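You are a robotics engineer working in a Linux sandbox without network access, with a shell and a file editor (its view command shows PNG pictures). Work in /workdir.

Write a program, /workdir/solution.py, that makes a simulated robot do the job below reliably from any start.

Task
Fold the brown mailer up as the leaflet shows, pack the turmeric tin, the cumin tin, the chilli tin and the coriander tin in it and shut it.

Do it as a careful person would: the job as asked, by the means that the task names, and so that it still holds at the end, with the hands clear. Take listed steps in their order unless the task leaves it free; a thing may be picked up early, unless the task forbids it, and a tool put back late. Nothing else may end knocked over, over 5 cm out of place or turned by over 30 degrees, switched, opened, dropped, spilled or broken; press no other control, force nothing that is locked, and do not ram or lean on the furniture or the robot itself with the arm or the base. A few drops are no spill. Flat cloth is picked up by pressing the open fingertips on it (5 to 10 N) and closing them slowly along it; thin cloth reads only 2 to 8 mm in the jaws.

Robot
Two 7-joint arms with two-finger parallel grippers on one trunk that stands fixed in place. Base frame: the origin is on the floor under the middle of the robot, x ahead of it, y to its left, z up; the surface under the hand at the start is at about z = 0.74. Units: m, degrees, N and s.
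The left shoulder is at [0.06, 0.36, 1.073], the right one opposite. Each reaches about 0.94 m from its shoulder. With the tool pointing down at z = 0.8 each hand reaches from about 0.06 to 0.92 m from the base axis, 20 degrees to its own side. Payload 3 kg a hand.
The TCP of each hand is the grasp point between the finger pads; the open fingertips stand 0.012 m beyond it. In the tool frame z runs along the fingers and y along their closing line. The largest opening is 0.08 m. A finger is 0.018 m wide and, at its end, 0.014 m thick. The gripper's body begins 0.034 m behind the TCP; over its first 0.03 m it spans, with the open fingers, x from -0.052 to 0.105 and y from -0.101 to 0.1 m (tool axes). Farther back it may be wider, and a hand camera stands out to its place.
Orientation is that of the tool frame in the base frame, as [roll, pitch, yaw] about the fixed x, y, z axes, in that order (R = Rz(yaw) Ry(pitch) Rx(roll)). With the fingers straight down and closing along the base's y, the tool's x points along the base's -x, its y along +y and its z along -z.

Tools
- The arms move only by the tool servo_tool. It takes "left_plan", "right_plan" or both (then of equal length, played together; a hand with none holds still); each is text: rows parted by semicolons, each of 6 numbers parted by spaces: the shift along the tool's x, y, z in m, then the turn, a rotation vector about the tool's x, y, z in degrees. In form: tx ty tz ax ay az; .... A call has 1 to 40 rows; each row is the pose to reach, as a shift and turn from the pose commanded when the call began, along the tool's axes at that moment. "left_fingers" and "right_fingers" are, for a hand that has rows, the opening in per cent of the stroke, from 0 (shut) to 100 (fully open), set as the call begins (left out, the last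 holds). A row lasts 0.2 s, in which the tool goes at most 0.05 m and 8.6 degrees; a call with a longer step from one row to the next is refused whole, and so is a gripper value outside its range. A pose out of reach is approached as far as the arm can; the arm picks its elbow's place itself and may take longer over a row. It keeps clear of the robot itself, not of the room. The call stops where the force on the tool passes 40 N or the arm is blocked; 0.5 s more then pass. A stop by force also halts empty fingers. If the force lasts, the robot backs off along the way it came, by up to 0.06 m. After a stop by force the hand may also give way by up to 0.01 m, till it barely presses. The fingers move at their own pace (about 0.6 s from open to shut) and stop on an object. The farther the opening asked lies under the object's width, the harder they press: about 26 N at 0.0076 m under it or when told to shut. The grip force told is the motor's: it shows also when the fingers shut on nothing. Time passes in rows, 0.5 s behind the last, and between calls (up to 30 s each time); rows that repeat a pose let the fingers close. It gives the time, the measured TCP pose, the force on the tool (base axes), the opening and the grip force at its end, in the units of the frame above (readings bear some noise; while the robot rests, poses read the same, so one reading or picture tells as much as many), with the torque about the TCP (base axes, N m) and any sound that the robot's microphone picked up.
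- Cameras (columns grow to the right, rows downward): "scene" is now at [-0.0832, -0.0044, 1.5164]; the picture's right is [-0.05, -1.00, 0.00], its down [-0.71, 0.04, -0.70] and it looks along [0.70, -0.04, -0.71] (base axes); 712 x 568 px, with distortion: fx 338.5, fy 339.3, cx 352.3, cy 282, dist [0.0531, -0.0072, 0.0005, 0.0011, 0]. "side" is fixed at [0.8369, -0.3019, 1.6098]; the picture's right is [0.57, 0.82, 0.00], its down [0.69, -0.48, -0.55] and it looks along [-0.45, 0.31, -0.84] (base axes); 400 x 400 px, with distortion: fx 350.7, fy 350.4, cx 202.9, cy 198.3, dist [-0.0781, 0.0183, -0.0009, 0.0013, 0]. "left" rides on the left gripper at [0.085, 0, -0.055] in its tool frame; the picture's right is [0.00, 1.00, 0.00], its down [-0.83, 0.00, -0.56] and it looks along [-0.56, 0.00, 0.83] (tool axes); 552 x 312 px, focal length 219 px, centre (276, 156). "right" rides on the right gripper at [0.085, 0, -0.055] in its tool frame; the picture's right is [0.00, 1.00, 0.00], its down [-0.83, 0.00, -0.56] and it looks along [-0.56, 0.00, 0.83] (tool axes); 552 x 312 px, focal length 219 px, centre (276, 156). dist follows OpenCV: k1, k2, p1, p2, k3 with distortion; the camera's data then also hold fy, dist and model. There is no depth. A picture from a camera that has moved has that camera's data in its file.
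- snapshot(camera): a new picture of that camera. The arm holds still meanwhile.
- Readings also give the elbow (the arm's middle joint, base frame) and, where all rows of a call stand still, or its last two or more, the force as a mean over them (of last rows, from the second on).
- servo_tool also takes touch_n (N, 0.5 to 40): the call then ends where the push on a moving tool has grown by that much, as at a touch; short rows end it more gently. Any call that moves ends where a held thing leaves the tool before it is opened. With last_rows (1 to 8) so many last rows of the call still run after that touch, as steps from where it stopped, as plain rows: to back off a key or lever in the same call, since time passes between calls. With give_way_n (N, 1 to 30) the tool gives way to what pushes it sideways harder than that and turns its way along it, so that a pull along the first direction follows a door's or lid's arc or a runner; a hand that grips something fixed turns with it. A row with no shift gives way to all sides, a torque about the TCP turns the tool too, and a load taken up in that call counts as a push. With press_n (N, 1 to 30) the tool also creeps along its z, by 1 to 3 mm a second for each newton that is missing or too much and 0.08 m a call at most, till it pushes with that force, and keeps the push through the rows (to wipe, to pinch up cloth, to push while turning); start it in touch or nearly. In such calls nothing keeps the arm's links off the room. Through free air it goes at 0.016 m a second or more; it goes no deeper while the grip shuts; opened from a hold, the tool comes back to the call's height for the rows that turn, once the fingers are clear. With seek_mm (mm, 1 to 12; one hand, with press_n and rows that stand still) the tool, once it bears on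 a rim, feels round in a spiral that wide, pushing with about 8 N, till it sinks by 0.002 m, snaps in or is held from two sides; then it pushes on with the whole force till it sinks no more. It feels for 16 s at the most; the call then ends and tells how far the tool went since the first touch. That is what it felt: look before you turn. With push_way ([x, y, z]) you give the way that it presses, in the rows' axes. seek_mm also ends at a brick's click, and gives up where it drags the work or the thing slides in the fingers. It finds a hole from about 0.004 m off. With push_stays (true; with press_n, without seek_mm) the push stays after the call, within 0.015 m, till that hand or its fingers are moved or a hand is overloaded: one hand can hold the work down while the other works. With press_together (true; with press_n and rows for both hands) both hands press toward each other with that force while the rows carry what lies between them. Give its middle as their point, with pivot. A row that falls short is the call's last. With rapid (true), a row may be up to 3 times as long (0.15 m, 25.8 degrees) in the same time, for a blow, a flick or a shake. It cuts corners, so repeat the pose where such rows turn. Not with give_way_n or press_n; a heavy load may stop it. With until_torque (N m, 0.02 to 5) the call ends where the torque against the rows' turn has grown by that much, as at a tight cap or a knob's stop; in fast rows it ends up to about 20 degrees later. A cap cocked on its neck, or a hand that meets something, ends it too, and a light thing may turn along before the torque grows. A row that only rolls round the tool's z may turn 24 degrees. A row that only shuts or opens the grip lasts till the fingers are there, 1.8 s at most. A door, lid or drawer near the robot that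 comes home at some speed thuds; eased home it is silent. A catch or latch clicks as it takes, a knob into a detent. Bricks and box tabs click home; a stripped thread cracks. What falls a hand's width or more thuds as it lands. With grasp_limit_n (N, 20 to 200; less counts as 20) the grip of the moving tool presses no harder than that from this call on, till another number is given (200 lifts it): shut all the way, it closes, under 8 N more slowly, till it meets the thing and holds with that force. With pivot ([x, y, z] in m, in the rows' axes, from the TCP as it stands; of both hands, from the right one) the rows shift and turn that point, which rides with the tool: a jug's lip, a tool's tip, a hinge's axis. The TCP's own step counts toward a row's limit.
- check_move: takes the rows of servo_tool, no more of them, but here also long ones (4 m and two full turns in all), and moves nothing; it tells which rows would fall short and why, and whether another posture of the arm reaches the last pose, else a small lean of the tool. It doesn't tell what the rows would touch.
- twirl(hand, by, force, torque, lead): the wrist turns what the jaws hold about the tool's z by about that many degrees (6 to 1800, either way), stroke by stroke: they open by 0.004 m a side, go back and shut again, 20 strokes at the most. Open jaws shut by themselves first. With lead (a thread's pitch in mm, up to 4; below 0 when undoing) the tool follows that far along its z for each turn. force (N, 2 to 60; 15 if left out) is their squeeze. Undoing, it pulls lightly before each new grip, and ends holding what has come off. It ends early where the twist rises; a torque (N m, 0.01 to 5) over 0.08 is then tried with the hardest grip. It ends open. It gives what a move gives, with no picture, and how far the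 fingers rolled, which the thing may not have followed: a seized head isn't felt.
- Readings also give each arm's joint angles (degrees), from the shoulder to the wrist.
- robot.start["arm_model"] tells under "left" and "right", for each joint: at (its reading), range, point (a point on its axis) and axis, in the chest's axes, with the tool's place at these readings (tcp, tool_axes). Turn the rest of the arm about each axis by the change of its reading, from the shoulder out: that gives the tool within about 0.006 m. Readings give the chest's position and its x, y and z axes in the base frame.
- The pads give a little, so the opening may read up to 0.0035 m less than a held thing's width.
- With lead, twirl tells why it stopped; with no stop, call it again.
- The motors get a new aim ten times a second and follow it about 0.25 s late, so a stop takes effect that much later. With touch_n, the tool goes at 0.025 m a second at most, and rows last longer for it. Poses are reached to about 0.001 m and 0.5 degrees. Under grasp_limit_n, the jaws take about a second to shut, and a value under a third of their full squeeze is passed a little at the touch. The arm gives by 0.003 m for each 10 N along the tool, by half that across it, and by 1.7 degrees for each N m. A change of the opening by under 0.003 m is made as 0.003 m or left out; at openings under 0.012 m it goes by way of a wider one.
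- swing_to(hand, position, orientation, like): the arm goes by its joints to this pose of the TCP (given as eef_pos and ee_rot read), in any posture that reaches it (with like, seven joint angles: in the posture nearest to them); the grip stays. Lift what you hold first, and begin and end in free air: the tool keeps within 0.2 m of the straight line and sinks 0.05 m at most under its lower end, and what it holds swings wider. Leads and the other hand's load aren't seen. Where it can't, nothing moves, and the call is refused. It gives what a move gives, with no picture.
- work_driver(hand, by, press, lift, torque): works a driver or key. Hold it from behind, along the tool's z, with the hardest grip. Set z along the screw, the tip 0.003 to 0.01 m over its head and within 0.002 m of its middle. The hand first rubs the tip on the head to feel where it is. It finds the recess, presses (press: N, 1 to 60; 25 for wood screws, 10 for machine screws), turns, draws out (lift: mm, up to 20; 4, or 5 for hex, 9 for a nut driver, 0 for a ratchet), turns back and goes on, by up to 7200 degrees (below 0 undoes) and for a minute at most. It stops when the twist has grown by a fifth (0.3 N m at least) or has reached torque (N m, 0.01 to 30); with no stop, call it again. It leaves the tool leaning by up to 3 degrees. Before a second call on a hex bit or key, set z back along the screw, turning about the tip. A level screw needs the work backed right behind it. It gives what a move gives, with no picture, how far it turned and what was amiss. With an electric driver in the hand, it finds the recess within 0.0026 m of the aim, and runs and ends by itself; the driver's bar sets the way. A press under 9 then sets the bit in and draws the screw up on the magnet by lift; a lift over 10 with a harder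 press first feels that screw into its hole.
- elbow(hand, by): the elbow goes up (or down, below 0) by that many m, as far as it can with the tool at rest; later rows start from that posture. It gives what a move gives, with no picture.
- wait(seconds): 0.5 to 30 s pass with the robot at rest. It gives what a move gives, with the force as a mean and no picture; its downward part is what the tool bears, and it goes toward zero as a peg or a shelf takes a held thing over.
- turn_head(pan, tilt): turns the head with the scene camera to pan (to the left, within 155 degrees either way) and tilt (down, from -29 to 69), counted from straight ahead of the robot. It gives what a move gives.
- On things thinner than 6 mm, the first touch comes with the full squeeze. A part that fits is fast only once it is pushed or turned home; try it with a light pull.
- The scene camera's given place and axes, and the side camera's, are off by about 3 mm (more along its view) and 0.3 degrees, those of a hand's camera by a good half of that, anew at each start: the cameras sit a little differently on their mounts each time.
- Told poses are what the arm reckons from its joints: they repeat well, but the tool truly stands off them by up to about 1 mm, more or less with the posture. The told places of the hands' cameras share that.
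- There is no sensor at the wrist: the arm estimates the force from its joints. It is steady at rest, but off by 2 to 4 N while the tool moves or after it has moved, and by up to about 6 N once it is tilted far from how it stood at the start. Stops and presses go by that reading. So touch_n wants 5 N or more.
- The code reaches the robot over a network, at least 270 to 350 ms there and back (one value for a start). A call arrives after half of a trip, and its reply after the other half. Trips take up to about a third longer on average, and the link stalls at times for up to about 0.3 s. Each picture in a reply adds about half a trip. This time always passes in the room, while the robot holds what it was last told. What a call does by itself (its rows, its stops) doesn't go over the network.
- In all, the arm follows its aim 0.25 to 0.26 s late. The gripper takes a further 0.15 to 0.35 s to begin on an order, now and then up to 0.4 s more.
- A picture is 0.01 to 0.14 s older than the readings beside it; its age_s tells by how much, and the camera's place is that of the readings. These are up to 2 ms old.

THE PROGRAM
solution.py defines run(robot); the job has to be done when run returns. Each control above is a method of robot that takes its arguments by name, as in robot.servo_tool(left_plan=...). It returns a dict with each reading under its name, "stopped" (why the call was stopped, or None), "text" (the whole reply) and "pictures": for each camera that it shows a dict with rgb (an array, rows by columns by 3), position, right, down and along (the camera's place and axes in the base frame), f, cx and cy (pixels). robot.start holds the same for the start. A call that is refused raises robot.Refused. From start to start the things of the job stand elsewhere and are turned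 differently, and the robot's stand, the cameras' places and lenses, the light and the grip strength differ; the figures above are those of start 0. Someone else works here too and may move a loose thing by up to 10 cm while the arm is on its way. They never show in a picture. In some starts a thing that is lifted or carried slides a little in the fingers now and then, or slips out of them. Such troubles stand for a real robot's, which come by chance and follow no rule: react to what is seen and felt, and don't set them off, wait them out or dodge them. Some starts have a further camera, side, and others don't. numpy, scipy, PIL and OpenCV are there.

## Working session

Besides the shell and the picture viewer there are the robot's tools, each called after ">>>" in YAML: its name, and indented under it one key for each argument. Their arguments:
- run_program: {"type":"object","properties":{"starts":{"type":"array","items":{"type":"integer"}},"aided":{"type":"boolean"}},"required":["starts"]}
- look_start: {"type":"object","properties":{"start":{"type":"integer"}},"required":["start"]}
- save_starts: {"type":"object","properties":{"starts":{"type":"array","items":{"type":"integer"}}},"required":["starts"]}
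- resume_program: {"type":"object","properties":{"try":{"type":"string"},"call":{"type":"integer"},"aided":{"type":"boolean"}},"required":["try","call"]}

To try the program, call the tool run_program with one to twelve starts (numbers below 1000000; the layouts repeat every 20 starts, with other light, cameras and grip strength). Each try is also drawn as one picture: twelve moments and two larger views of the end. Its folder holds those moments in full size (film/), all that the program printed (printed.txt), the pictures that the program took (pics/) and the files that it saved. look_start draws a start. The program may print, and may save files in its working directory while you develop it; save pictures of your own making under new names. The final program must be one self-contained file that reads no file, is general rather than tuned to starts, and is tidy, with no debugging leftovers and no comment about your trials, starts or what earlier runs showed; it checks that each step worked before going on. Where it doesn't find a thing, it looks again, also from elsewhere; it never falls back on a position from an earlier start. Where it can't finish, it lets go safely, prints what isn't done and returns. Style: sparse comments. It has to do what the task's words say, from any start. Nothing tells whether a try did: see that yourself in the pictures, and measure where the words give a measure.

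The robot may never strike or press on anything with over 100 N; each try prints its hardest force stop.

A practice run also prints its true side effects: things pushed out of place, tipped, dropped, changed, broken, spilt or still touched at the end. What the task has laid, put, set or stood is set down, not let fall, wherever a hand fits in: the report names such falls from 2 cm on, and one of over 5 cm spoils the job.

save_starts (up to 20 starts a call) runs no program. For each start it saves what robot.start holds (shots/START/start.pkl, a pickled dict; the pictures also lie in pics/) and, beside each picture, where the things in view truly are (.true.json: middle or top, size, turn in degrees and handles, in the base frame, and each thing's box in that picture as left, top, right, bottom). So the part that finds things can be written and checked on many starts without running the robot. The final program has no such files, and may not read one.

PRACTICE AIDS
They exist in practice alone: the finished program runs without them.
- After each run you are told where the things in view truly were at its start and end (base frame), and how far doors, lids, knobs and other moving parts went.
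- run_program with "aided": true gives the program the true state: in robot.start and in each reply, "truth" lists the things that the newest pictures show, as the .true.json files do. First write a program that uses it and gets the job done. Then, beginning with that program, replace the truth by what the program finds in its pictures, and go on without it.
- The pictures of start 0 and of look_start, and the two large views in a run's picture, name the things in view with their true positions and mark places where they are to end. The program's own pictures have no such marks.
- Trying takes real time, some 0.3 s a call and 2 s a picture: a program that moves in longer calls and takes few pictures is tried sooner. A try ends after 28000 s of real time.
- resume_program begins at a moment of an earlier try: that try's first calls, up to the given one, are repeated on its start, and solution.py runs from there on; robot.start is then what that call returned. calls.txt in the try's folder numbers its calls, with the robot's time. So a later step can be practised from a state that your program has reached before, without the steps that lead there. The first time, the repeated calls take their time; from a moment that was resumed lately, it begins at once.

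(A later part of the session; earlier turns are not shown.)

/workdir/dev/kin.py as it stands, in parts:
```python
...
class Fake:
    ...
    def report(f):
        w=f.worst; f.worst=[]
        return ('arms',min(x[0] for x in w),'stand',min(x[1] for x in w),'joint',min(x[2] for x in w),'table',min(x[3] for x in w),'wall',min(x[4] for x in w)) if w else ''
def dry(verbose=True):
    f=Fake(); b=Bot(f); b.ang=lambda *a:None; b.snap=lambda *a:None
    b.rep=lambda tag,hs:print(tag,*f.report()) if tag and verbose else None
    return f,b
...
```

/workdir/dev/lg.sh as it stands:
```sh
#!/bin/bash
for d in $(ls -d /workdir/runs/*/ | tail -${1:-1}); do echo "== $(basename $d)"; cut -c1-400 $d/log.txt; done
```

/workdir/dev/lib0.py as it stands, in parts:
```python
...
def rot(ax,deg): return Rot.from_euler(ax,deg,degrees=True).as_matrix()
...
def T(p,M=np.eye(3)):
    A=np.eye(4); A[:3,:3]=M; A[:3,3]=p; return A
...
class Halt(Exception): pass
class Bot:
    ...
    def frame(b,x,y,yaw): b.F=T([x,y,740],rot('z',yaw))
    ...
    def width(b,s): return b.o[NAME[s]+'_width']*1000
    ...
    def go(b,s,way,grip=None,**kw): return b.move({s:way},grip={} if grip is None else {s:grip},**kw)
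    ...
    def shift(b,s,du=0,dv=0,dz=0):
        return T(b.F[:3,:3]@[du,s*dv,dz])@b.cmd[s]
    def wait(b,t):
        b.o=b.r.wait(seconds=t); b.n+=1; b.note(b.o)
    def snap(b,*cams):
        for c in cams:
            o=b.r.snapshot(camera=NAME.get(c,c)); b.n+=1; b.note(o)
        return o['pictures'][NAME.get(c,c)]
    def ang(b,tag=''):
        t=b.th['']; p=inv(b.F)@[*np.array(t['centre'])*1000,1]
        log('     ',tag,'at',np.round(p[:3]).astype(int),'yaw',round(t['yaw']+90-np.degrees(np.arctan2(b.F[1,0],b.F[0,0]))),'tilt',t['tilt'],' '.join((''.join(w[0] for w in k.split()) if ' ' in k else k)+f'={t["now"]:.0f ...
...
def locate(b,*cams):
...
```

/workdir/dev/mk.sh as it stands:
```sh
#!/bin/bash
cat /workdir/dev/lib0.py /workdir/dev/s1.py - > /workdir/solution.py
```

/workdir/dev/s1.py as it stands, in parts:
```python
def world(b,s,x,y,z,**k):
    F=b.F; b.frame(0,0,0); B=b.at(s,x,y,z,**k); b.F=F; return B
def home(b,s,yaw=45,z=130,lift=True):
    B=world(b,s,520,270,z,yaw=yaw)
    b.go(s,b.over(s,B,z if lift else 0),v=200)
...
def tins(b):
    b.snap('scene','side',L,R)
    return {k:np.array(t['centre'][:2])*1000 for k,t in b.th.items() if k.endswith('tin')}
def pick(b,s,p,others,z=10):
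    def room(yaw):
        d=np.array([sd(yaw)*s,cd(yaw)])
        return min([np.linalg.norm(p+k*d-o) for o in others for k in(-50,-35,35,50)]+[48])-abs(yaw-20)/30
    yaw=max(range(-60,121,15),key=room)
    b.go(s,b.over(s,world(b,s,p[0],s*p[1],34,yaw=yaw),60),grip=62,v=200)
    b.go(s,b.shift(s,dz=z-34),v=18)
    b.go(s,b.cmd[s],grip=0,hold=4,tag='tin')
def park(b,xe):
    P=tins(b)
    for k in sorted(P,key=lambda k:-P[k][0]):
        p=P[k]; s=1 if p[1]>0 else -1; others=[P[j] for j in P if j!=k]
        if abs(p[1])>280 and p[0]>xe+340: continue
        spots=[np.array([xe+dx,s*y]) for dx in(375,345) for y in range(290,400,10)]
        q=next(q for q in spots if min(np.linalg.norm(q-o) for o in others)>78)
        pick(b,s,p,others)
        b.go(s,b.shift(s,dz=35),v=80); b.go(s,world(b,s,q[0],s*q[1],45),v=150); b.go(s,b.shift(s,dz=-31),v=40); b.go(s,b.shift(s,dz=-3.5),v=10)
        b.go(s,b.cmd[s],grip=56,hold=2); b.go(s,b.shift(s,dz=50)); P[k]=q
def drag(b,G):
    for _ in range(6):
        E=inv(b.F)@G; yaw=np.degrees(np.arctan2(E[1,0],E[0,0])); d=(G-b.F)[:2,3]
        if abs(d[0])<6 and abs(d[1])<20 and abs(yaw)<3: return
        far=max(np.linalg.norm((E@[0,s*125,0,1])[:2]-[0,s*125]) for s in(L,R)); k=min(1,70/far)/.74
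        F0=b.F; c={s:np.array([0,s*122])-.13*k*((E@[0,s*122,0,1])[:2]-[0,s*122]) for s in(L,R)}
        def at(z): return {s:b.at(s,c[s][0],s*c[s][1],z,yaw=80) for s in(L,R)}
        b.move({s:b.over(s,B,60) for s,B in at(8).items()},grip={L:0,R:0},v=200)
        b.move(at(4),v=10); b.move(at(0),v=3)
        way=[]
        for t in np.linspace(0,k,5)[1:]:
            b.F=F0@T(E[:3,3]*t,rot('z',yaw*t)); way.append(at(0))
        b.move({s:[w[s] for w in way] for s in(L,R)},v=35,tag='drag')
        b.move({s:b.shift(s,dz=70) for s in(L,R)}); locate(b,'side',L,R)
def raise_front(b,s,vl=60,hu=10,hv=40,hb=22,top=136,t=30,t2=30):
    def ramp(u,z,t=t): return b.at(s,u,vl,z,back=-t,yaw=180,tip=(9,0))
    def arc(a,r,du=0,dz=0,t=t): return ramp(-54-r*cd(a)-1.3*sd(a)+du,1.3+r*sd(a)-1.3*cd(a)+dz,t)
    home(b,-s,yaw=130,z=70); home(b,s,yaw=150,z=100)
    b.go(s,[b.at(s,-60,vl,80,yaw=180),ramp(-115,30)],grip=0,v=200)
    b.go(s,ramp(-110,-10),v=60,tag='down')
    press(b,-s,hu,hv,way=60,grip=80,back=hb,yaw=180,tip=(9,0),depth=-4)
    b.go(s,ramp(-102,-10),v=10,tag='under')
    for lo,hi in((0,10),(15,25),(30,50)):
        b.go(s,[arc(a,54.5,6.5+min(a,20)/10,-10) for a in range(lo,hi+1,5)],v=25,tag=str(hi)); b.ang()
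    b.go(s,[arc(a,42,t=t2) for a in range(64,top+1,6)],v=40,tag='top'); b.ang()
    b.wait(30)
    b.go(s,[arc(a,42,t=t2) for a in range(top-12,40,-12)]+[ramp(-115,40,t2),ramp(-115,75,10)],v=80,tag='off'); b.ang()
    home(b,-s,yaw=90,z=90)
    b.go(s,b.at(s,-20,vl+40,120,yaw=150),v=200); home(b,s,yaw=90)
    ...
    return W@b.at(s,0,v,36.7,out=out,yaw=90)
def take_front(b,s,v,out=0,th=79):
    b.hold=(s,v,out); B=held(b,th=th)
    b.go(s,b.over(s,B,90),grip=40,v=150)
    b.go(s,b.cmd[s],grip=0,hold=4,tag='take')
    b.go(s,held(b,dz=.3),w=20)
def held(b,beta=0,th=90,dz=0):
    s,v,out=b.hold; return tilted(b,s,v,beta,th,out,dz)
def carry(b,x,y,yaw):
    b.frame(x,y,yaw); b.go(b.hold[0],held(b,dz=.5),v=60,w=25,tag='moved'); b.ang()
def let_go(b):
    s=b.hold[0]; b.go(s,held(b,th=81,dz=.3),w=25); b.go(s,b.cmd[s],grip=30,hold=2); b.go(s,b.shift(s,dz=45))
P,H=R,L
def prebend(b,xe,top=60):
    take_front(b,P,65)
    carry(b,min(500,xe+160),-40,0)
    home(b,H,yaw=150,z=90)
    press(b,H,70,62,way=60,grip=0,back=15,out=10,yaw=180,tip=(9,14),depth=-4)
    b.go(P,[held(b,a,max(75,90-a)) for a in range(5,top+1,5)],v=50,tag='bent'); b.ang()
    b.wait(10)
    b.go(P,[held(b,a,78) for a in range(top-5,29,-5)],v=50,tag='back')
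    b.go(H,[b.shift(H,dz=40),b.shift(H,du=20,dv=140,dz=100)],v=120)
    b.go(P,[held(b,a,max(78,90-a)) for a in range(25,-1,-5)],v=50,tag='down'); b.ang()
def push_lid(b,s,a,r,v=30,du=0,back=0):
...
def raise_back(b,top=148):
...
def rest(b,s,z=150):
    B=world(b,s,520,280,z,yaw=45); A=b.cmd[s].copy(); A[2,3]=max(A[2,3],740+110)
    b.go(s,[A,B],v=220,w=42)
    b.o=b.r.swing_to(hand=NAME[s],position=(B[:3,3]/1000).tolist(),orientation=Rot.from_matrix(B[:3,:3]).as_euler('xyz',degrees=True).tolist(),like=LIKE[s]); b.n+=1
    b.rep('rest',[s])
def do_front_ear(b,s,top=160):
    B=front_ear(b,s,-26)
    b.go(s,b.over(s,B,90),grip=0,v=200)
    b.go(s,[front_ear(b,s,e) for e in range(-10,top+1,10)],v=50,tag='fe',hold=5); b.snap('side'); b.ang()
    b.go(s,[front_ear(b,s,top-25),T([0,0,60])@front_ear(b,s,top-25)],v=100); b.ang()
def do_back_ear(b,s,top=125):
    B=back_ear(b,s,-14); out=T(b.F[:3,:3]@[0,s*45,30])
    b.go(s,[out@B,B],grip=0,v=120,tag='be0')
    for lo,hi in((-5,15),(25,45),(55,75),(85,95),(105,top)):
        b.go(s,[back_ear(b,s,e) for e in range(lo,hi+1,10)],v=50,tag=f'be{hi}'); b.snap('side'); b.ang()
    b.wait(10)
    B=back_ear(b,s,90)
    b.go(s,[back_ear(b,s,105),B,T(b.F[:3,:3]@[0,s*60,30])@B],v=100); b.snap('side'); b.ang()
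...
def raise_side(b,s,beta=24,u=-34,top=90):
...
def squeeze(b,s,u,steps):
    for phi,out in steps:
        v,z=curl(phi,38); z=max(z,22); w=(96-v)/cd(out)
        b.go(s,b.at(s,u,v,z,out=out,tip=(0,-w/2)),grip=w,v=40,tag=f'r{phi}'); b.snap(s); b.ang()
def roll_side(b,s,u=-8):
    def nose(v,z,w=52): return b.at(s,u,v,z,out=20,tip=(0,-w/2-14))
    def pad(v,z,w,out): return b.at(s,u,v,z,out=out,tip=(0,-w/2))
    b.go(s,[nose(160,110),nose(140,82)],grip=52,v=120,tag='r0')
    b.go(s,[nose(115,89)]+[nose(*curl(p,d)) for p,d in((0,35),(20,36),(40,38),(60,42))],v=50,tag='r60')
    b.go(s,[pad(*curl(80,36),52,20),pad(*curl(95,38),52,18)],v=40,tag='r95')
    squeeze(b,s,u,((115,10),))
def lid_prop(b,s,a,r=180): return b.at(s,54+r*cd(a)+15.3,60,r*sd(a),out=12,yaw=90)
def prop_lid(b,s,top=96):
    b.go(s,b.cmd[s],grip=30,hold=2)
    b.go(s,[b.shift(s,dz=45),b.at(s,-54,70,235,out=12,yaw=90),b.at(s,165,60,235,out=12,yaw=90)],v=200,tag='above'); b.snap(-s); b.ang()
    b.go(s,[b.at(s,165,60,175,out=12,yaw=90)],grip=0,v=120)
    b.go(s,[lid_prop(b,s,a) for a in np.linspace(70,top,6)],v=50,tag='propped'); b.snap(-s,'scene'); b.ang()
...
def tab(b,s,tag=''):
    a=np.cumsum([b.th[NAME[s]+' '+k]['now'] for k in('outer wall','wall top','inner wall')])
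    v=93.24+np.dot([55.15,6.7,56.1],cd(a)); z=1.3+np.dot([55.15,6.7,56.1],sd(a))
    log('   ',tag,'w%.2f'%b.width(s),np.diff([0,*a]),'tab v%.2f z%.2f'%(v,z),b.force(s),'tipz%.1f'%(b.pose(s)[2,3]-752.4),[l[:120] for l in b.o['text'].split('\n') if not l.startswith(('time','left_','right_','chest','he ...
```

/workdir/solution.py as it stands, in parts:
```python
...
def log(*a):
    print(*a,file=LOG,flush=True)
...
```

```bash
cd /workdir; ls runs | tr '\n' ' '; for n in 020 021 022 023 024; do for d in $(ls -d runs/${n}_* | head -1); do echo "== $d"; sed -n '/^def main/,$p' $d/solution.py; done; done; for d in runs/022_*; do echo $d; cut -c1-170 $d/log.txt | head -34; done | head -80
```

```text
002_start0 003_start0 004_start0 005_start7 006_start7 007_start7 008_start7 009_start7 010_start7 011_start7 012_start7 013_start7 014_start7 015_start7 016_start7 017_start7 018_start7 019_start7 020_start16 020_start8 021_start16 021_start8 022_start8 023_start8 024_start8 025_start8 026_start8 027_start8 028_start8 029_start8 030_start8 031_start8 032_start8 033_start8 034_start8 035_start8 036_start8 037_start8 038_start8 039_start8 040_start8 041_start8 042_start8 043_start8 044_start8 045_start8 046_start8 047_start8 == runs/020_start16
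def main(b):
    home(b,L); home(b,R)
    locate(b,'scene','side')
    xe=382 if b.F[0,3]>500 else 234
    drag(b,R,xe,60)
    raise_front(b,R)
    locate(b,'scene','side')
== runs/021_start16
def main(b):
    home(b,L); home(b,R)
    locate(b,'scene','side')
    xe=382 if b.F[0,3]>500 else 234
    park(b,xe)
    drag(b,T([xe+108.5-20,60,740],rot('z',-3)))
    raise_front(b,R)
    locate(b,'scene','side')
== runs/022_start8
def main(b):
    home(b,L); home(b,R)
    locate(b,'scene','side')
    xe=382 if b.F[0,3]>500 else 234
    park(b,xe)
    drag(b,T([xe+108.5-20,60,740],rot('z',-3)))
    raise_front(b,R)
    locate(b,'side',L)
    raise_back(b,xe)
== runs/023_start8
def main(b):
    locate(b,'side',L,R)
    prebend(b,234)
    b.snap('scene')
== runs/024_start8
def main(b):
    b.frame(349,0,0)
    raise_back(b)
    b.snap('scene')
runs/022_start8
frame 360.0 -59.3 15.5
       at [0 0 1] yaw 0 tilt 0 
[11] tin t=16 r F[ 0 -1  0] w38.7  
[20] tin t=32 l F[-1  1  1] w38.7  
[29] tin t=49 l F[0 1 0] w0.0  
[39] drag t=72 l F[-2  1 10] w0.0 r F[  3 -10  11] w0.0  
frame 336.3 17.0 3.5
       at [0 0 2] yaw 0 tilt 0 
[47] drag t=84 l F[ 0 -4 10] w0.0 r F[ 4 -6 10] w0.0  
frame 319.3 71.0 -4.6
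       at [0 0 2] yaw 0 tilt 0 
[55] down t=98 r F[-1 -1  2] w0.0  
[58] press t=107 l F[-6  3 26] w79.8  
[59] under t=109 r F[-2 -1  1] w0.0  
[60] 10 t=110 r F[-2 -2 -3] w0.0  
       at [1 0 1] yaw 0 tilt 0 fw=9
[61] 25 t=112 r F[-4 -3 -3] w0.0  
       at [ 2 -1  1] yaw 1 tilt 0 fw=24
[62] 50 t=114 r F[-5 -3 -1] w0.0  
       at [ 2 -1  1] yaw 1 tilt 0 fw=49
[63] top t=117 r F[-3 -3  4] w0.0  
       at [ 2 -1  1] yaw 1 tilt 0 fw=132
[65] off t=152 r F[ 2 -1  0] w0.0  
       at [ 3 -1  1] yaw 1 tilt 0 fw=79
frame 321.1 70.1 -4.3
       at [0 0 2] yaw 0 tilt 0 
[72] take t=169 l F[-1  1  6] w2.6  
       at [-4  0  2] yaw 0 tilt 0 fw=90
[73] moved t=171 l F[-1  2  4] w2.6  
       at [0 0 2] yaw 0 tilt 0 fw=90
[74] tip10 t=173 l F[-5  9 24] w2.6  
       at [0 0 2] yaw 0 tilt 0 fw=80
[0.558, 0.053, 0.741]
[76] tip18 t=176 l F[0 1 4] w2.6  
```

```bash
cd /workdir; python3 - <<'E'
s=open('dev/s1.py').read()
a=s.index('def park(b,xe):'); c=s.index('def drag(b,G):')
s=s[:a]+'''def grab(b,k):
    for _ in range(3):
        P=tins(b); p=P[k]; s=1 if p[1]>0 else -1
        pick(b,s,p,[P[j] for j in P if j!=k])
        if b.width(s)>30: return s
        b.go(s,b.shift(s,dz=70),grip=62)
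    raise Halt()
def park(b,xe):
    for _ in range(8):
        P=tins(b); todo=[k for k in sorted(P,key=lambda k:-P[k][0]) if not(abs(P[k][1])>280 and P[k][0]>xe+340)]
        if not todo: return
        k=todo[0]; s=grab(b,k); others=[P[j] for j in P if j!=k]
        spots=[np.array([xe+dx,s*y]) for dx in(375,345) for y in range(290,400,10)]
        q=next(q for q in spots if min(np.linalg.norm(q-o) for o in others)>78)
        b.go(s,b.shift(s,dz=35),v=80); b.go(s,world(b,s,q[0],s*q[1],45),v=150); b.go(s,b.shift(s,dz=-31),v=40); b.go(s,b.shift(s,dz=-3.5),v=10)
        b.go(s,b.cmd[s],grip=56,hold=2); b.go(s,b.shift(s,dz=50))
'''+s[c:]
s=s.replace('''    b.go(s,[arc(a,42,t=t2) for a in range(64,top+1,6)],v=40,tag='top'); b.ang()
    b.wait(30)
    b.go(s,[arc(a,42,t=t2) for a in range(top-12,40,-12)]''','''    b.go(s,[arc(a,42,t=np.interp(a,[110,140],[30,22])) for a in range(62,141,6)],v=40,tag='140'); b.ang()
    b.go(s,[arc(a,42,t=22) for a in(145,151)],v=10,tag='top'); b.ang()
    b.wait(25); b.ang()
    b.go(s,[arc(a,42,t=np.interp(a,[110,140],[30,22])) for a in range(139,40,-12)]''')
s=s.replace("def take_front(b,s,v,out=0,th=79):","def take_front(b,s,v,out=0,th=87):").replace("held(b,th=81,dz=.3)","held(b,th=88,dz=.3)")
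s=s.replace("def prebend(b,xe,top=60):","def prebend(b,xe,top=54):").replace("held(b,a,max(75,90-a))","held(b,a,max(84,90-a))").replace("held(b,a,78) for","held(b,a,86) for").replace("held(b,a,max(78,90-a))","held(b,a,max(86,90-a))")
s+='''def lock_side(b,s,u=-8):
    squeeze(b,s,u,((130,3),(145,0),(160,0),(170,0)))
    b.go(s,b.at(s,u,90,21),grip=13.5,hold=4); b.snap(s); tab(b,s)
    b.go(s,b.at(s,u,90,21),grip=10.3,hold=8); tab(b,s)
    for z in(14,9,5,2):
        b.go(s,b.at(s,u,90,z),v=8,hold=2); tab(b,s,str(z))
    b.go(s,b.at(s,u,90,21),grip=30,hold=4); tab(b,s,'open')
    b.go(s,b.shift(s,dz=70)); b.ang()
def swap(b,s):
    rest(b,s); let_go(b); rest(b,-s); locate(b,'side',L,R); take_front(b,s,60,12); carry(b,500,0,0)
def back_ear_step(b,s):
    b.go(-s,held(b,th=99),w=20,tag='prop')
    do_back_ear(b,s); b.go(-s,held(b),w=20); b.go(s,b.shift(s,dv=60,dz=60)); rest(b,s); b.snap('scene'); b.ang()
def unprop(b,s):
    b.go(s,[lid_prop(b,s,75),b.at(s,165,200,200,out=12,yaw=90)],v=120); rest(b,s)
'''
open('dev/s1.py','w').write(s)
E
cat > dev/e1.py <<'E'
def main(b):
    xe=234
    home(b,L); home(b,R)
    park(b,xe)
    locate(b,'scene','side')
    drag(b,T([xe+108.5-20,60,740],rot('z',-3)))
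    raise_front(b,R)
    rest(b,L); rest(b,R); locate(b,'side',L,R)
    prebend(b,xe); raise_back(b)
    rest(b,L); rest(b,R); locate(b,'side',L,R)
    take_front(b,L,60,12); carry(b,500,0,0)
    back_ear_step(b,R)
    swap(b,R); back_ear_step(b,L); do_front_ear(b,L)
    swap(b,L); do_front_ear(b,R); raise_side(b,R,beta=22); roll_side(b,R); prop_lid(b,L); lock_side(b,R)
    unprop(b,L); rest(b,R); locate(b,'side',L,R)
    take_front(b,R,60,12,th=89); carry(b,500,0,0)
    raise_side(b,L,beta=22); roll_side(b,L); lock_side(b,L)
    rest(b,L); let_go(b); rest(b,R); locate(b,'scene','side',L,R)
E
cd dev; python3 - <<'E' | awk '{a=$0; if (a ~ /arms \((-[0-9]+|[0-9]|1[0-9]),/ || a ~ /stand (-|[0-9] )/ || a~/wall -/|| a~/joint \((-|[0-5],)/) print a}'
import sys; sys.path.insert(0,'.')
from card import *
exec(open('s1.py').read()); exec(open('e1.py').read())
f,b=dry()
park=lambda *a:None; drag=lambda b,G:b.frame(322,60,-3); tab=lambda *a:None; locate=lambda *a:None
main(b)
E
cd ..; dev/mk.sh < dev/e1.py
```

```text
down arms (146, 'bulge', 'knob') stand 9 joint (17, 4, 'r') table (9, 'box') wall 75
under arms (64, 'body', 'cam') stand 9 joint (29, 4, 'r') table (9, 'box') wall 112
10 arms (64, 'body', 'cam') stand 9 joint (28, 4, 'r') table (9, 'box') wall 112
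140 arms (12, 'body', 'cam') stand 55 joint (26, 4, 'r') table (54, 'box') wall 112
top arms (5, 'body', 'cam') stand 86 joint (29, 4, 'r') table (52, 'box') wall 112
off arms (13, 'body', 'cam') stand 48 joint (18, 4, 'r') table (48, 'box') wall 112
```

>>> run_program:
  starts: [8]
  aided: true

```text
start 8: the program ran to its end; ended at 131 s after 89 calls; force stops 1, the hardest at 40 N; side effects: kit is still touched; kit front is still touched; picture: runs/048_start8/film.png
truly, at the start (base frame, m): brown mailer middle [0.36, -0.059, 0.741], turned -74.0 degrees; turmeric tin middle [0.498, 0.28, 0.753], turned 157.0 degrees; brown mailer inside top [0.363, -0.058, 0.743], turned -74.0 degrees; cumin tin middle [0.472, 0.191, 0.753], turned 104.0 degrees; chilli tin middle [0.506, -0.215, 0.753], turned -12.0 degrees; coriander tin middle [0.645, -0.335, 0.753], turned -128.0 degrees; brown mailer left lid wing middle [0.488, 0.083, 0.741], turned to 0.0 degrees (shut 90.0, open 0.0); brown mailer left back ear middle [0.406, 0.072, 0.741], turned to 0.0 degrees (shut 90.0, open 0.0); brown mailer tuck flap middle [0.589, 0.005, 0.741], turned to -0.0 degrees (shut 90.0, open 0.0); brown mailer right inner wall middle [0.409, -0.235, 0.741], turned to 0.0 degrees (shut 90.0, open 0.0); leaflet middle [0.735, -0.014, 0.887], turned -89.0 degrees; brown mailer lid middle [0.515, -0.016, 0.741], turned to -0.0 degrees (shut 90.0, open 0.0); brown mailer left inner wall middle [0.311, 0.116, 0.741], turned to 0.0 degrees (shut 90.0, open 0.0); brown mailer right wall top middle [0.401, -0.205, 0.741], turned to 0.0 degrees (shut 90.0, open 0.0); brown mailer left wall top middle [0.319, 0.087, 0.741], turned to 0.0 degrees (shut 90.0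, open 0.0); brown mailer right back ear middle [0.467, -0.147, 0.741], turned to 0.0 degrees (shut 90.0, open 0.0)
truly, at the end (base frame, m): brown mailer middle [0.348, 0.073, 0.742], turned -89.0 degrees; turmeric tin middle [0.609, 0.29, 0.753], turned -158.0 degrees; brown mailer inside top [0.352, 0.073, 0.743], turned -89.0 degrees; cumin tin middle [0.609, 0.37, 0.753], turned 119.0 degrees; chilli tin middle [0.58, -0.29, 0.753], turned -27.0 degrees; coriander tin middle [0.645, -0.335, 0.753], turned -128.0 degrees; brown mailer front wall middle [0.289, 0.072, 0.769], turned to 79.3 degrees (shut 90.0, open 0.0); brown mailer right front ear middle [0.29, -0.042, 0.768], turned to 0.0 degrees (shut 90.0, open 0.0); brown mailer left outer wall middle [0.346, 0.194, 0.742], turned to 0.0 degrees (shut 90.0, open 0.0); brown mailer left front ear middle [0.288, 0.186, 0.768], turned to 0.0 degrees (shut 90.0, open 0.0); brown mailer back wall middle [0.429, 0.074, 0.742], turned to 0.2 degrees (shut 90.0, open 0.0); brown mailer right outer wall middle [0.349, -0.048, 0.742], turned to 0.0 degrees (shut 90.0, open 0.0); brown mailer left wall top middle [0.346, 0.224, 0.742], turned to 0.1 degrees (shut 90.0, open 0.0); brown mailer left back ear middle [0.427, 0.187, 0.742], turned to 0.0 degrees (shut 90.0, open 0.0); brown mailer right wall top middle [0.349, -0.079, 0.742], turned to 0.1 degrees (shut 90.0, open 0.0); brown mailer left inner wall middle [0.346, 0.255, 0.742], turned to -0.0 degrees (shut 90.0, open 0.0)
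truly, parts that move: brown mailer left lid wing turns from 90 (shut) to 0 (open) degrees: 0 at the start, 0 to 0 on the way, 0 at the end; brown mailer left back ear turns from 90 (shut) to 0 (open) degrees: 0 at the start, 0 to 0 on the way, 0 at the end; brown mailer tuck flap turns from 90 (shut) to 0 (open) degrees: -0 at the start, -0 to -0 on the way, -0 at the end; brown mailer right inner wall turns from 90 (shut) to 0 (open) degrees: 0 at the start, 0 to 0 on the way, -0 at the end; brown mailer lid turns from 90 (shut) to 0 (open) degrees: -0 at the start, -0 to -0 on the way, 0 at the end; brown mailer left inner wall turns from 90 (shut) to 0 (open) degrees: 0 at the start, 0 to 0 on the way, -0 at the end; brown mailer right wall top turns from 90 (shut) to 0 (open) degrees: 0 at the start, 0 to 0.1 on the way, 0.1 at the end; brown mailer left wall top turns from 90 (shut) to 0 (open) degrees: 0 at the start, 0 to 0.1 on the way, 0.1 at the end
```

```bash
cd /workdir; dev/lg.sh | cut -c1-190 | sed 's/  */ /g' | awk 'NR>0' | head -150
```

```text
== 048_start8
[13] tin t=17 r F[ 0 -2 2] w38.7 
[30] tin t=37 l F[0 0 1] w38.7 
[47] tin t=58 l F[-2 -1 0] w38.5 
frame 360.0 -59.3 15.5
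 at [0 0 1] yaw 0 tilt 0 
[63] drag t=84 l F[-1 2 9] w0.0 r F[ 6 -9 10] w0.0 ERR[ 1.4 -2.4 2.7] 0.2 
frame 336.0 16.7 3.7
 at [0 0 2] yaw 0 tilt 0 
[71] drag t=96 l F[ 2 -2 10] w0.0 r F[ 3 -6 8] w0.0 
frame 319.0 72.0 -4.9
 at [0 0 2] yaw 0 tilt 0 
[79] down t=110 r F[ 0 -1 1] w0.0 
[82] press t=119 l F[-8 4 26] w79.8 
[83] under t=121 r F[-2 -2 0] w0.0 
[84] 10 t=122 r F[-3 0 -3] w0.0 
 at [1 0 1] yaw 0 tilt 0 fw=9
[85] 25 t=124 r F[-3 -2 -3] w0.0 
 at [ 2 -1 1] yaw 0 tilt 0 fw=23
[86] 50 t=126 r F[-5 -3 -2] w0.0 
 at [ 2 -1 1] yaw 0 tilt 0 fw=49
[87] 140 t=129 r F[ 0 -1 6] w0.0 ERR[-5.9 1.8 7.5] 2.9 stopped in row 15 (left hand): the force on the tool passed its limit at 40 N (the reading 
 !! ["right joints allow a turn about the tool's z of: [160.0, -170.0]", 'stops so far: 1, the hardest at 40 N', 'stopped in row 15 (left hand): the force on the tool passed its limit at 4
HALT
```

```bash
cd /workdir; sed -i 's/t=np.interp(a,\[110,140\],\[30,22\])/t=t2/g; s/arc(a,42,t=22)/arc(a,42,t=t2)/' dev/s1.py; cd dev; python3 - <<'E'
import sys; sys.path.insert(0,'.')
from card import *
exec(open('s1.py').read())
for kw in(dict(),dict(hu=22,hv=55),dict(hu=25,hv=55,vl=68),dict(hu=30,hv=50,vl=68,t2=26)):
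  for x in(322,470):
    f,b=dry(False); b.frame(x,60,-3); home(b,L); home(b,R); f.report()
    raise_front(b,R,**kw); print(kw,x,f.report())
E
```

```text
{} 322 ('arms', (14, 'body', 'cam'), 'stand', 9, 'joint', (15, 4, 'r'), 'table', (9, 'box'), 'wall', 75)
{} 470 ('arms', (14, 'body', 'cam'), 'stand', 110, 'joint', (28, 4, 'r'), 'table', (9, 'box'), 'wall', 75)
{'hu': 22, 'hv': 55} 322 ('arms', (26, 'body', 'cam'), 'stand', 9, 'joint', (15, 4, 'r'), 'table', (9, 'box'), 'wall', 75)
{'hu': 22, 'hv': 55} 470 ('arms', (26, 'body', 'cam'), 'stand', 110, 'joint', (28, 4, 'r'), 'table', (9, 'box'), 'wall', 75)
{'hu': 25, 'hv': 55, 'vl': 68} 322 ('arms', (32, 'body', 'cam'), 'stand', 9, 'joint', (14, 4, 'r'), 'table', (9, 'box'), 'wall', 75)
{'hu': 25, 'hv': 55, 'vl': 68} 470 ('arms', (32, 'body', 'cam'), 'stand', 110, 'joint', (27, 4, 'r'), 'table', (9, 'box'), 'wall', 75)
{'hu': 30, 'hv': 50, 'vl': 68, 't2': 26} 322 ('arms', (26, 'body', 'cam'), 'stand', 9, 'joint', (14, 4, 'r'), 'table', (9, 'box'), 'wall', 75)
{'hu': 30, 'hv': 50, 'vl': 68, 't2': 26} 470 ('arms', (26, 'body', 'cam'), 'stand', 110, 'joint', (27, 4, 'r'), 'table', (9, 'box'), 'wall', 75)
```

```bash
cd /workdir; sed -i 's/vl=60,hu=10,hv=40/vl=68,hu=25,hv=55/' dev/s1.py; sed -n '70,78p' runs/048_start8/calls.txt; sed -e '/home(b,L); home(b,R)/d; /park(b,xe)/d; /drag(b,T/d' -e "s/^    locate(b,'scene','side')$/    locate(b,'side',L,R)/" dev/e1.py | dev/mk.sh; tail -18 solution.py | head -6
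cat > dev/lg.sh <<'E'
#!/bin/bash
for d in $(ls -d /workdir/runs/*/ | tail -${1:-1}); do echo "== $(basename $d)"; cut -c1-330 $d/log.txt | sed 's/  */ /g; s/\[ /[/g; s/ tf=2?*//; s/ tilt 0//' | awk '{ if ($0 ~ /^ at/) printf "%s", " |" substr($0,4); else printf "\n%s",$0 } END{print ""}'; done
E
```

```text
70 92.3 s servo_tool
71 95.6 s servo_tool
72 97.1 s servo_tool
73 97.6 s snapshot
74 98.1 s snapshot
75 98.7 s snapshot
76 101.3 s servo_tool
77 104.7 s servo_tool
78 108.3 s servo_tool
    do_back_ear(b,s); b.go(-s,held(b),w=20); b.go(s,b.shift(s,dv=60,dz=60)); rest(b,s); b.snap('scene'); b.ang()
def unprop(b,s):
    b.go(s,[lid_prop(b,s,75),b.at(s,165,200,200,out=12,yaw=90)],v=120); rest(b,s)
def main(b):
    xe=234
    locate(b,'side',L,R)
```

>>> resume_program:
  try: "048_start8"
  call: 75
  aided: true

```text
start 8: the program ran to its end; ended at 565 s after 216 calls; force stops 1, the hardest at 40 N; side effects: none; picture: runs/049_start8/film.png
truly, at the start (base frame, m): brown mailer middle [0.36, -0.059, 0.741], turned -74.0 degrees; turmeric tin middle [0.498, 0.28, 0.753], turned 157.0 degrees; brown mailer inside top [0.363, -0.058, 0.743], turned -74.0 degrees; cumin tin middle [0.472, 0.191, 0.753], turned 104.0 degrees; chilli tin middle [0.506, -0.215, 0.753], turned -12.0 degrees; coriander tin middle [0.645, -0.335, 0.753], turned -128.0 degrees; brown mailer left lid wing middle [0.488, 0.083, 0.741], turned to 0.0 degrees (shut 90.0, open 0.0); brown mailer left back ear middle [0.406, 0.072, 0.741], turned to 0.0 degrees (shut 90.0, open 0.0); brown mailer tuck flap middle [0.589, 0.005, 0.741], turned to -0.0 degrees (shut 90.0, open 0.0); brown mailer right inner wall middle [0.409, -0.235, 0.741], turned to 0.0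 degrees (shut 90.0, open 0.0); leaflet middle [0.735, -0.014, 0.887], turned -89.0 degrees; brown mailer lid middle [0.515, -0.016, 0.741], turned to -0.0 degrees (shut 90.0, open 0.0); brown mailer left inner wall middle [0.311, 0.116, 0.741], turned to 0.0 degrees (shut 90.0, open 0.0); brown mailer right wall top middle [0.401, -0.205, 0.741], turned to 0.0 degrees (shut 90.0, open 0.0); brown mailer left wall top middle [0.319, 0.087, 0.741], turned to 0.0 degrees (shut 90.0, open 0.0); brown mailer right back ear middle [0.467, -0.147, 0.741], turned to 0.0 degrees (shut 90.0, open 0.0)
truly, at the end (base frame, m): brown mailer middle [0.489, 0.019, 0.741], turned -81.0 degrees; turmeric tin middle [0.609, 0.29, 0.753], turned -158.0 degrees; brown mailer inside top [0.493, 0.019, 0.743], turned -81.0 degrees; cumin tin middle [0.609, 0.37, 0.753], turned 119.0 degrees; chilli tin middle [0.58, -0.29, 0.753], turned -27.0 degrees; coriander tin middle [0.645, -0.335, 0.753], turned -128.0 degrees; brown mailer right front ear middle [0.472, -0.075, 0.769], turned to 89.4 degrees (shut 90.0, open 0.0); brown mailer right wall top middle [0.503, -0.071, 0.796], turned to 93.3 degrees (shut 90.0, open 0.0); brown mailer right inner wall middle [0.502, -0.067, 0.769], turned to 86.0 degrees (shut 90.0, open 0.0); brown mailer right outer wall middle [0.503, -0.074, 0.769], turned to 89.5 degrees (shut 90.0, open 0.0); brown mailer front wall middle [0.435, 0.01, 0.769], turned to 87.9 degrees (shut 90.0, open 0.0); brown mailer right back ear middle [0.532, -0.066, 0.767], turned to 89.5 degrees (shut 90.0, open 0.0); brown mailer right lid wing middle [0.556, -0.074, 0.85], turned to -0.3 degrees (shut 90.0, open 0.0); brown mailer lid middle [0.54, 0.026, 0.849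], turned to 0.9 degrees (shut 90.0, open 0.0); brown mailer back wall middle [0.542, 0.027, 0.769], turned to 90.7 degrees (shut 90.0, open 0.0); brown mailer left lid wing middle [0.525, 0.127, 0.85], turned to 0.2 degrees (shut 90.0, open 0.0)
truly, parts that move: brown mailer left lid wing turns from 90 (shut) to 0 (open) degrees: 0 at the start, 0 to 0.8 on the way, 0.2 at the end; brown mailer left back ear turns from 90 (shut) to 0 (open) degrees: 0 at the start, -5 to 126.5 on the way, 72.6 at the end; brown mailer tuck flap turns from 90 (shut) to 0 (open) degrees: -0 at the start, -0 to 5.2 on the way, 1.5 at the end; brown mailer right inner wall turns from 90 (shut) to 0 (open) degrees: 0 at the start, 0 to 111.1 on the way, 86 at the end; brown mailer lid turns from 90 (shut) to 0 (open) degrees: -0 at the start, -0.9 to 14.4 on the way, 0.9 at the end; brown mailer left inner wall turns from 90 (shut) to 0 (open) degrees: 0 at the start, 0 to 0.2 on the way, 0.1 at the end; brown mailer right wall top turns from 90 (shut) to 0 (open) degrees: 0 at the start, 0 to 93.3 on the way, 93.3 at the end; brown mailer left wall top turns from 90 (shut) to 0 (open) degrees: 0 at the start, -0.1 to 0.1 on the way, -0.1 at the end
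```

```bash
cd /workdir; dev/lg.sh | cut -c1-260
```

```text
== 049_start8

frame 319.0 72.0 -4.9 | [0 0 2] yaw 0 
[7] down t=112 r F[1 0 2] w0.0 
[10] press t=121 l F[-7 3 25] w80.1 
[11] under t=122 r F[-4 -1 0] w0.0 
[12] 10 t=124 r F[-3 -1 -2] w0.0  | [1 0 1] yaw 0 fw=9
[13] 25 t=125 r F[-5 -4 -4] w0.0  | [2 -1 2] yaw 1 fw=22
[14] 50 t=127 r F[-4 -2 1] w0.0  | [2 -1 1] yaw 1 fw=48
[15] 140 t=131 r F[-1 -1 7] w0.0  | [2 -1 1] yaw 1 fw=135
[16] top t=133 r F[-5 -3 13] w0.0  | [2 -1 1] yaw 1 fw=142 lfe=-15 rfe=-15 | [2 -1 1] yaw 1 fw=144 lfe=-20 rfe=-20
[18] off t=163 r F[-1 -1 1] w0.0  | [2 -1 1] yaw 1 fw=86 lfe=-8 rfe=-8
[23] rest t=177 l F[-1 1 0] w80.1 
[25] rest t=181 r F[1 0 0] w0.0 
frame 321.1 71.1 -4.3 | [0 0 1] yaw 0 lfe=-8
[30] take t=190 r F[1 0 2] w2.9 
[32] moved t=194 r F[0 2 1] w2.9  | [0 0 2] yaw 0 fw=90 lfe=-8 rfe=-8
[36] press t=207 l F[-6 6 25] w0.0 ERR[0.2 0.2 9.3] 0.6 
[37] bent t=212 r F[-2 -3 -3] w2.9  | [20 -1 42] yaw 0 tilt 48 bw=48 fw=86 lfe=-8 low=6 rfe=-8
[39] back t=225 r F[3 -1 0] w2.9 
[41] down t=231 r F[1 -2 5] w2.6  | [1 0 2] yaw 0 bw=33? fw=90 lfe=-8? rfe=-8
[44] press t=241 l F[-2 5 23] w50.4 
[49] behind t=250 r F[0 0 0] w0.0 
[50] 92 t=255 r F[2 0 -1] w0.0  | [-3 0 2] yaw -1 bw=83 fw=86? lfe=-8 lid=11 rfe=-8? tf=3
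[52] 124 t=258 r F[2 0 1] w0.0  | [-3 0 2] yaw -1 bw=83? fw=86 lfe=-8 lid=10 rfe=-8? tf=3
[54] 148 t=260 r F[2 -1 1] w0.0  | [-3 0 2] yaw -1 bw=83? fw=86 lbe=-2 lfe=-8 lid=14 rfe=-8? tf=3 | [-3 0 2] yaw -1 bw=83? fw=86 lbe=-5 lfe=-8 lid=13 rfe=-8? tf=3
[57] off t=296 r F[-1 -1 0] w0.0  | [-3 0 2] yaw -1 bw=81? fw=86? lfe=-8 rfe=-8?
[63] rest t=306 l F[0 -1 0] w50.4 
[65] rest t=308 r F[0 1 -1] w0.0 
frame 391.3 -40.0 -1.0 | [0 0 2] yaw 0
[70] take t=316 l F[0 2 1] w2.9 
[72] moved t=320 l F[-2 0 0] w2.9  | [-1 1 2] yaw 0 bw=77 fw=90 lfe=-8 rfe=-8
[73] prop t=322 l F[-1 0 0] w2.9 
[74] be0 t=325 r F[-2 -2 0] w0.0 
[75] be15 t=326 r F[2 0 0] w0.0  | [-1 0 2] yaw 0 bw=77? fw=99 lfe=-8 rbe=13 rfe=-8?
[77] be45 t=329 r F[1 0 0] w0.0  | [-1 0 2] yaw -1 bw=77? fw=99 lfe=-8 rbe=42 rfe=-8
[79] be75 t=331 r F[0 -2 1] w0.0  | [0 1 2] yaw 0 bw=77? fw=99 lfe=-8 rbe=69 rfe=-8
[81] be95 t=332 r F[-3 -3 6] w0.0  | [1 1 2] yaw 1 bw=77? fw=98 lfe=-8 rbe=89 rfe=-8
[83] be125 t=335 r F[0 -2 3] w0.0  | [0 1 2] yaw 0 bw=82 fw=99 lfe=-8 rbe=126 rfe=-8 | [0 0 2] yaw 0 bw=79? fw=99 lfe=-8 rbe=74 rfe=-8
[91] rest t=356 r F[0 -1 -1] w0.0  | [0 0 2] yaw 0 bw=76 fw=90 lfe=-8 rbe=74? rfe=-8
[94] rest t=359 r F[0 -1 -2] w0.0 
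[99] rest t=367 l F[0 2 -2] w29.9 
frame 499.7 0.7 0.3 | [0 0 1] yaw 0 rbe=74
[104] take t=375 r F[1 -2 1] w2.9 
[106] moved t=377 r F[0 -1 0] w2.9  | [1 0 2] yaw 0 tilt 1 bw=75 fw=89 lfe=-8 rbe=74 rfe=-8
[107] prop t=378 r F[-2 0 0] w2.9 
[108] be0 t=381 l F[0 2 1] w0.0 
[109] be15 t=383 l F[1 -1 2] w0.0  | [0 1 2] yaw 1 bw=75? fw=98 lbe=14 lfe=-8? rbe=74 rfe=-8
[111] be45 t=385 l F[1 1 0] w0.0  | [-1 1 2] yaw 1 bw=75? fw=98 lbe=43 lfe=-8 rbe=74 rfe=-8
[113] be75 t=387 l F[0 2 2] w0.0  | [1 0 2] yaw 0 bw=75? fw=98 lbe=70 lfe=-8 rbe=74 rfe=-8
[115] be95 t=389 l F[0 3 4] w0.0  | [1 -1 2] yaw 0 bw=75? fw=98 lbe=91 lfe=-8 rbe=74 rfe=-8
[117] be125 t=391 l F[0 3 0] w0.0  | [1 0 2] yaw 0 bw=83 fw=98 lbe=126 lfe=-8 rbe=74 rfe=-8 | [0 0 2] yaw 0 bw=77? fw=98 lbe=73 lfe=-8 rbe=74 rfe=-8
[125] rest t=412 l F[-1 -1 1] w0.0  | [0 0 2] yaw 0 bw=75 fw=90 lbe=73? lfe=-8 rbe=74 rfe=-8
[128] fe t=422 l F[1 1 0] w0.0  | [0 0 2] yaw 0 bw=75 fw=90 lbe=73 lfe=160 rbe=74 rfe=-8 | [0 0 2] yaw 0 bw=75? fw=90 lbe=73 lfe=88 rbe=74 rfe=-8
[132] rest t=428 l F[0 1 0] w0.0 
[137] rest t=438 r F[1 0 0] w29.9 
frame 500.7 -0.3 -0.3 | [0 0 1] yaw 0 lbe=73 rbe=74
[142] take t=446 l F[-1 1 1] w2.9 
[144] moved t=448 l F[-2 1 0] w2.9  | [0 0 2] yaw 0 tilt 1 bw=74 fw=89 lbe=73 lfe=88 rbe=74? rfe=-8
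[146] fe t=457 r F[0 -2 -2] w0.0  | [0 0 2] yaw 0 tilt 1 bw=74 fw=89 lbe=73 lfe=88 rbe=74 rfe=159 | [0 0 2] yaw 0 bw=74? fw=89 lbe=73 lfe=88 rbe=74 rfe=88
[150] pitched t=466 l F[0 0 1] w2.9  | [4 0 22] yaw 0 tilt 22 bw=74 fw=87 lbe=73 lfe=88 rbe=74? rfe=88?
[152] under t=468 r F[-1 -4 0] w0.0  | [4 0 22] yaw 0 tilt 22 bw=74 fw=87 lbe=73 lfe=88 rbe=74? rfe=87
[155] level t=472 l F[2 2 1] w2.9 r F[0 -3 0] w0.0  | [0 0 2] yaw 0 bw=74 fw=90 lbe=73 lfe=88 rbe=74? rfe=87 riw=5 row=10 rwt=6
[158] down t=474 l F[0 2 9] w2.9 
[159] 25 t=476 r F[-1 -5 -1] w0.0  | [0 0 1] yaw 0 bw=74? fw=90 lbe=73 lfe=88 rbe=74 rfe=87 riw=11 row=19 rwt=12
[161] 50 t=480 r F[0 -3 0] w0.0  | [0 0 2] yaw 0 bw=74? fw=90 lbe=73 lfe=88 rbe=74 rfe=87 riw=7 row=42 rwt=13
[163] 90 t=484 r F[0 -4 1] w0.0  | [0 0 2] yaw 0 bw=74? fw=90 lbe=73 lfe=88 rbe=87 rfe=89 riw=6 row=84 rwt=12
[165] phi30 t=486 r F[1 -5 0] w0.0  | [0 0 2] yaw 0 bw=74? fw=90 lbe=73 lfe=88 rbe=91 rfe=90 riw=11 row=90 rwt=18
[167] phi60 t=488 r F[0 -2 4] w0.0  | [0 0 2] yaw 0 bw=74? fw=90 lbe=73 lfe=88 rbe=94 rfe=90 riw=13 row=90 rwt=44
[169] phi90 t=490 r F[-1 1 7] w0.0  | [0 0 1] yaw 0 bw=74? fw=90 lbe=73 lfe=88 rbe=88 rfe=89 riw=49 row=86 rwt=62
[171] off t=495 r F[0 1 0] w0.0  | [0 0 2] yaw 0 bw=73 fw=90 lbe=73 lfe=88 rbe=88? rfe=89? riw=22 row=50 rwt=31
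[175] r0 t=500 r F[1 -1 0] w52.5 
[176] r60 t=504 r F[1 -2 1] w52.3 
[177] r95 t=505 r F[-1 -2 2] w52.5 
[178] r115 t=507 r F[-1 -2 3] w43.4  | [0 0 1] yaw 0 bw=73 fw=90 lbe=73 lfe=88 rbe=96 rfe=90 riw=55 row=90 rwt=58
[181] above t=513 l F[-2 2 0] w29.9  | [0 0 1] yaw 0 bw=73 fw=86 lbe=73? lfe=88? rbe=91 rfe=89 riw=57 row=88 rwt=59
[184] propped t=519 l F[2 3 1] w0.0  | [-4 0 2] yaw 3 bw=91 fw=86 lbe=73? lfe=88? rbe=89 rfe=89 riw=56 row=88 rwt=60 tf=5
[187] r130 t=521 r F[1 -1 2] w37.2  | [-4 1 1] yaw 4 bw=91? fw=86 lbe=73? lfe=88? lid=4 rbe=89 rfe=89 riw=62 row=88 rwt=70
[189] r145 t=524 r F[1 -2 2] w30.4  | [-5 1 2] yaw 4 bw=91? fw=86 lbe=73? lfe=88? lid=4 rbe=89 rfe=89 riw=66 row=89 rwt=81
[191] r160 t=526 r F[2 -1 3] w21.3  | [-5 0 2] yaw 4 bw=91? fw=86 lbe=73? lfe=88? lid=4 rbe=89 rfe=89 riw=71 row=89 rwt=88
[193] r170 t=528 r F[0 0 3] w9.6 stopped in row 1 (right hand): the held thing left the tool; the commanded pose is now the 
[194] r170 t=530 r F[1 0 2] w9.6  | [-4 0 2] yaw 3 bw=91? fw=86 lbe=73? lfe=88? lid=4 rbe=90 rfe=89 riw=100 row=89 rwt=69
 w13.80 [89.5 70.7 103.2] tab v80.97 z2.99 [0.9 -0.3 0.4] tipz21.3 []
 w10.40 [89.9 69.7 109. ] tab v85.69 z2.70 [0.9 -0.7 0.1] tipz21.3 []
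[199] t=536 r F[0 0 1] w10.4 ERR[0.2 -0.4 7.2] 0.2 stopped in row 1 (right hand): the held thing left the tool; the commanded pose is now the 
 14 w10.40 [90. 69.7 110. ] tab v86.66 z2.68 [0.5 -1.6 3.6] tipz14.6 []
 9 w10.40 [89.9 69.5 109.9] tab v86.38 z2.71 [-2.1 -3.9 11.4] tipz13.3 []
[202] t=543 r F[-6 -7 22] w10.7 ERR[0.2 -0.1 8.2] 0.6 
 5 w10.70 [89.9 70.5 108.6] tab v86.05 z2.61 [-6.1 -6.7 21.6] tipz13.2 []
[203] t=545 r F[-8 -9 29] w10.9 ERR[0.3 0.1 11.1] 0.8 
 2 w10.90 [89.8 71.4 107.5] tab v85.82 z2.52 [-8.5 -8.8 29. ] tipz13.1 []
 open w29.90 [89.7 71.2 107.7] tab v85.83 z2.56 [-0.2 -1. -0.5] tipz21.2 [] | [-6 0 1] yaw 6 bw=91? fw=86 lbe=73? lfe=88? lid=3 rbe=90 rfe=90 riw=108 row=90 rwt=71
[208] rest t=555 l F[0 1 1] w0.0 
[210] rest t=559 r F[0 0 0] w29.9 
frame 493.7 0.0 5.8 | [0 0 1] yaw 0 lbe=73 rfe=90 riw=108 row=90 rwt=71
[214] t=564 r F[0 0 0] w39.8 ERR[0.2 1.3 17. ] 0.6 stopped in row 11 (right hand): the force on the tool passed its limit at 40 N (the readin {'heard': 'click, click'}
 !! ["right joints allow a turn about the tool's z of: [230.0, -190.0]", 'heard: click, click', 'stops so far: 1, the hardest at 40 N', 'stopped in row 11 (right hand): the force on the tool passed its limit at 40 N (the readings are from after the stop); the 
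HALT
```

```bash
cd /workdir
dev/mk.sh <<'E'
def main(b):
    b.frame(500,0,0); b.strict=False; s=R; u=-8
    b.snap(s); tab(b,s,'start')
    b.go(s,b.at(s,u,90,21),grip=13.5,hold=4); tab(b,s)
    b.go(s,b.at(s,u,90,21),grip=10.3,hold=8); tab(b,s)
    for z,v in((14,90),(11,91),(8,91.5),(8,92.5),(8,90),(5,91.5),(5,93),(5,90),(2,92),(2,93.5),(2,90.5),(0,92)):
        b.go(s,b.at(s,u,v,z),v=8,hold=1); tab(b,s,str((z,v)))
    b.go(s,b.at(s,u,90,21),grip=30,hold=4); tab(b,s,'open')
E
```

```text
(no output)
```

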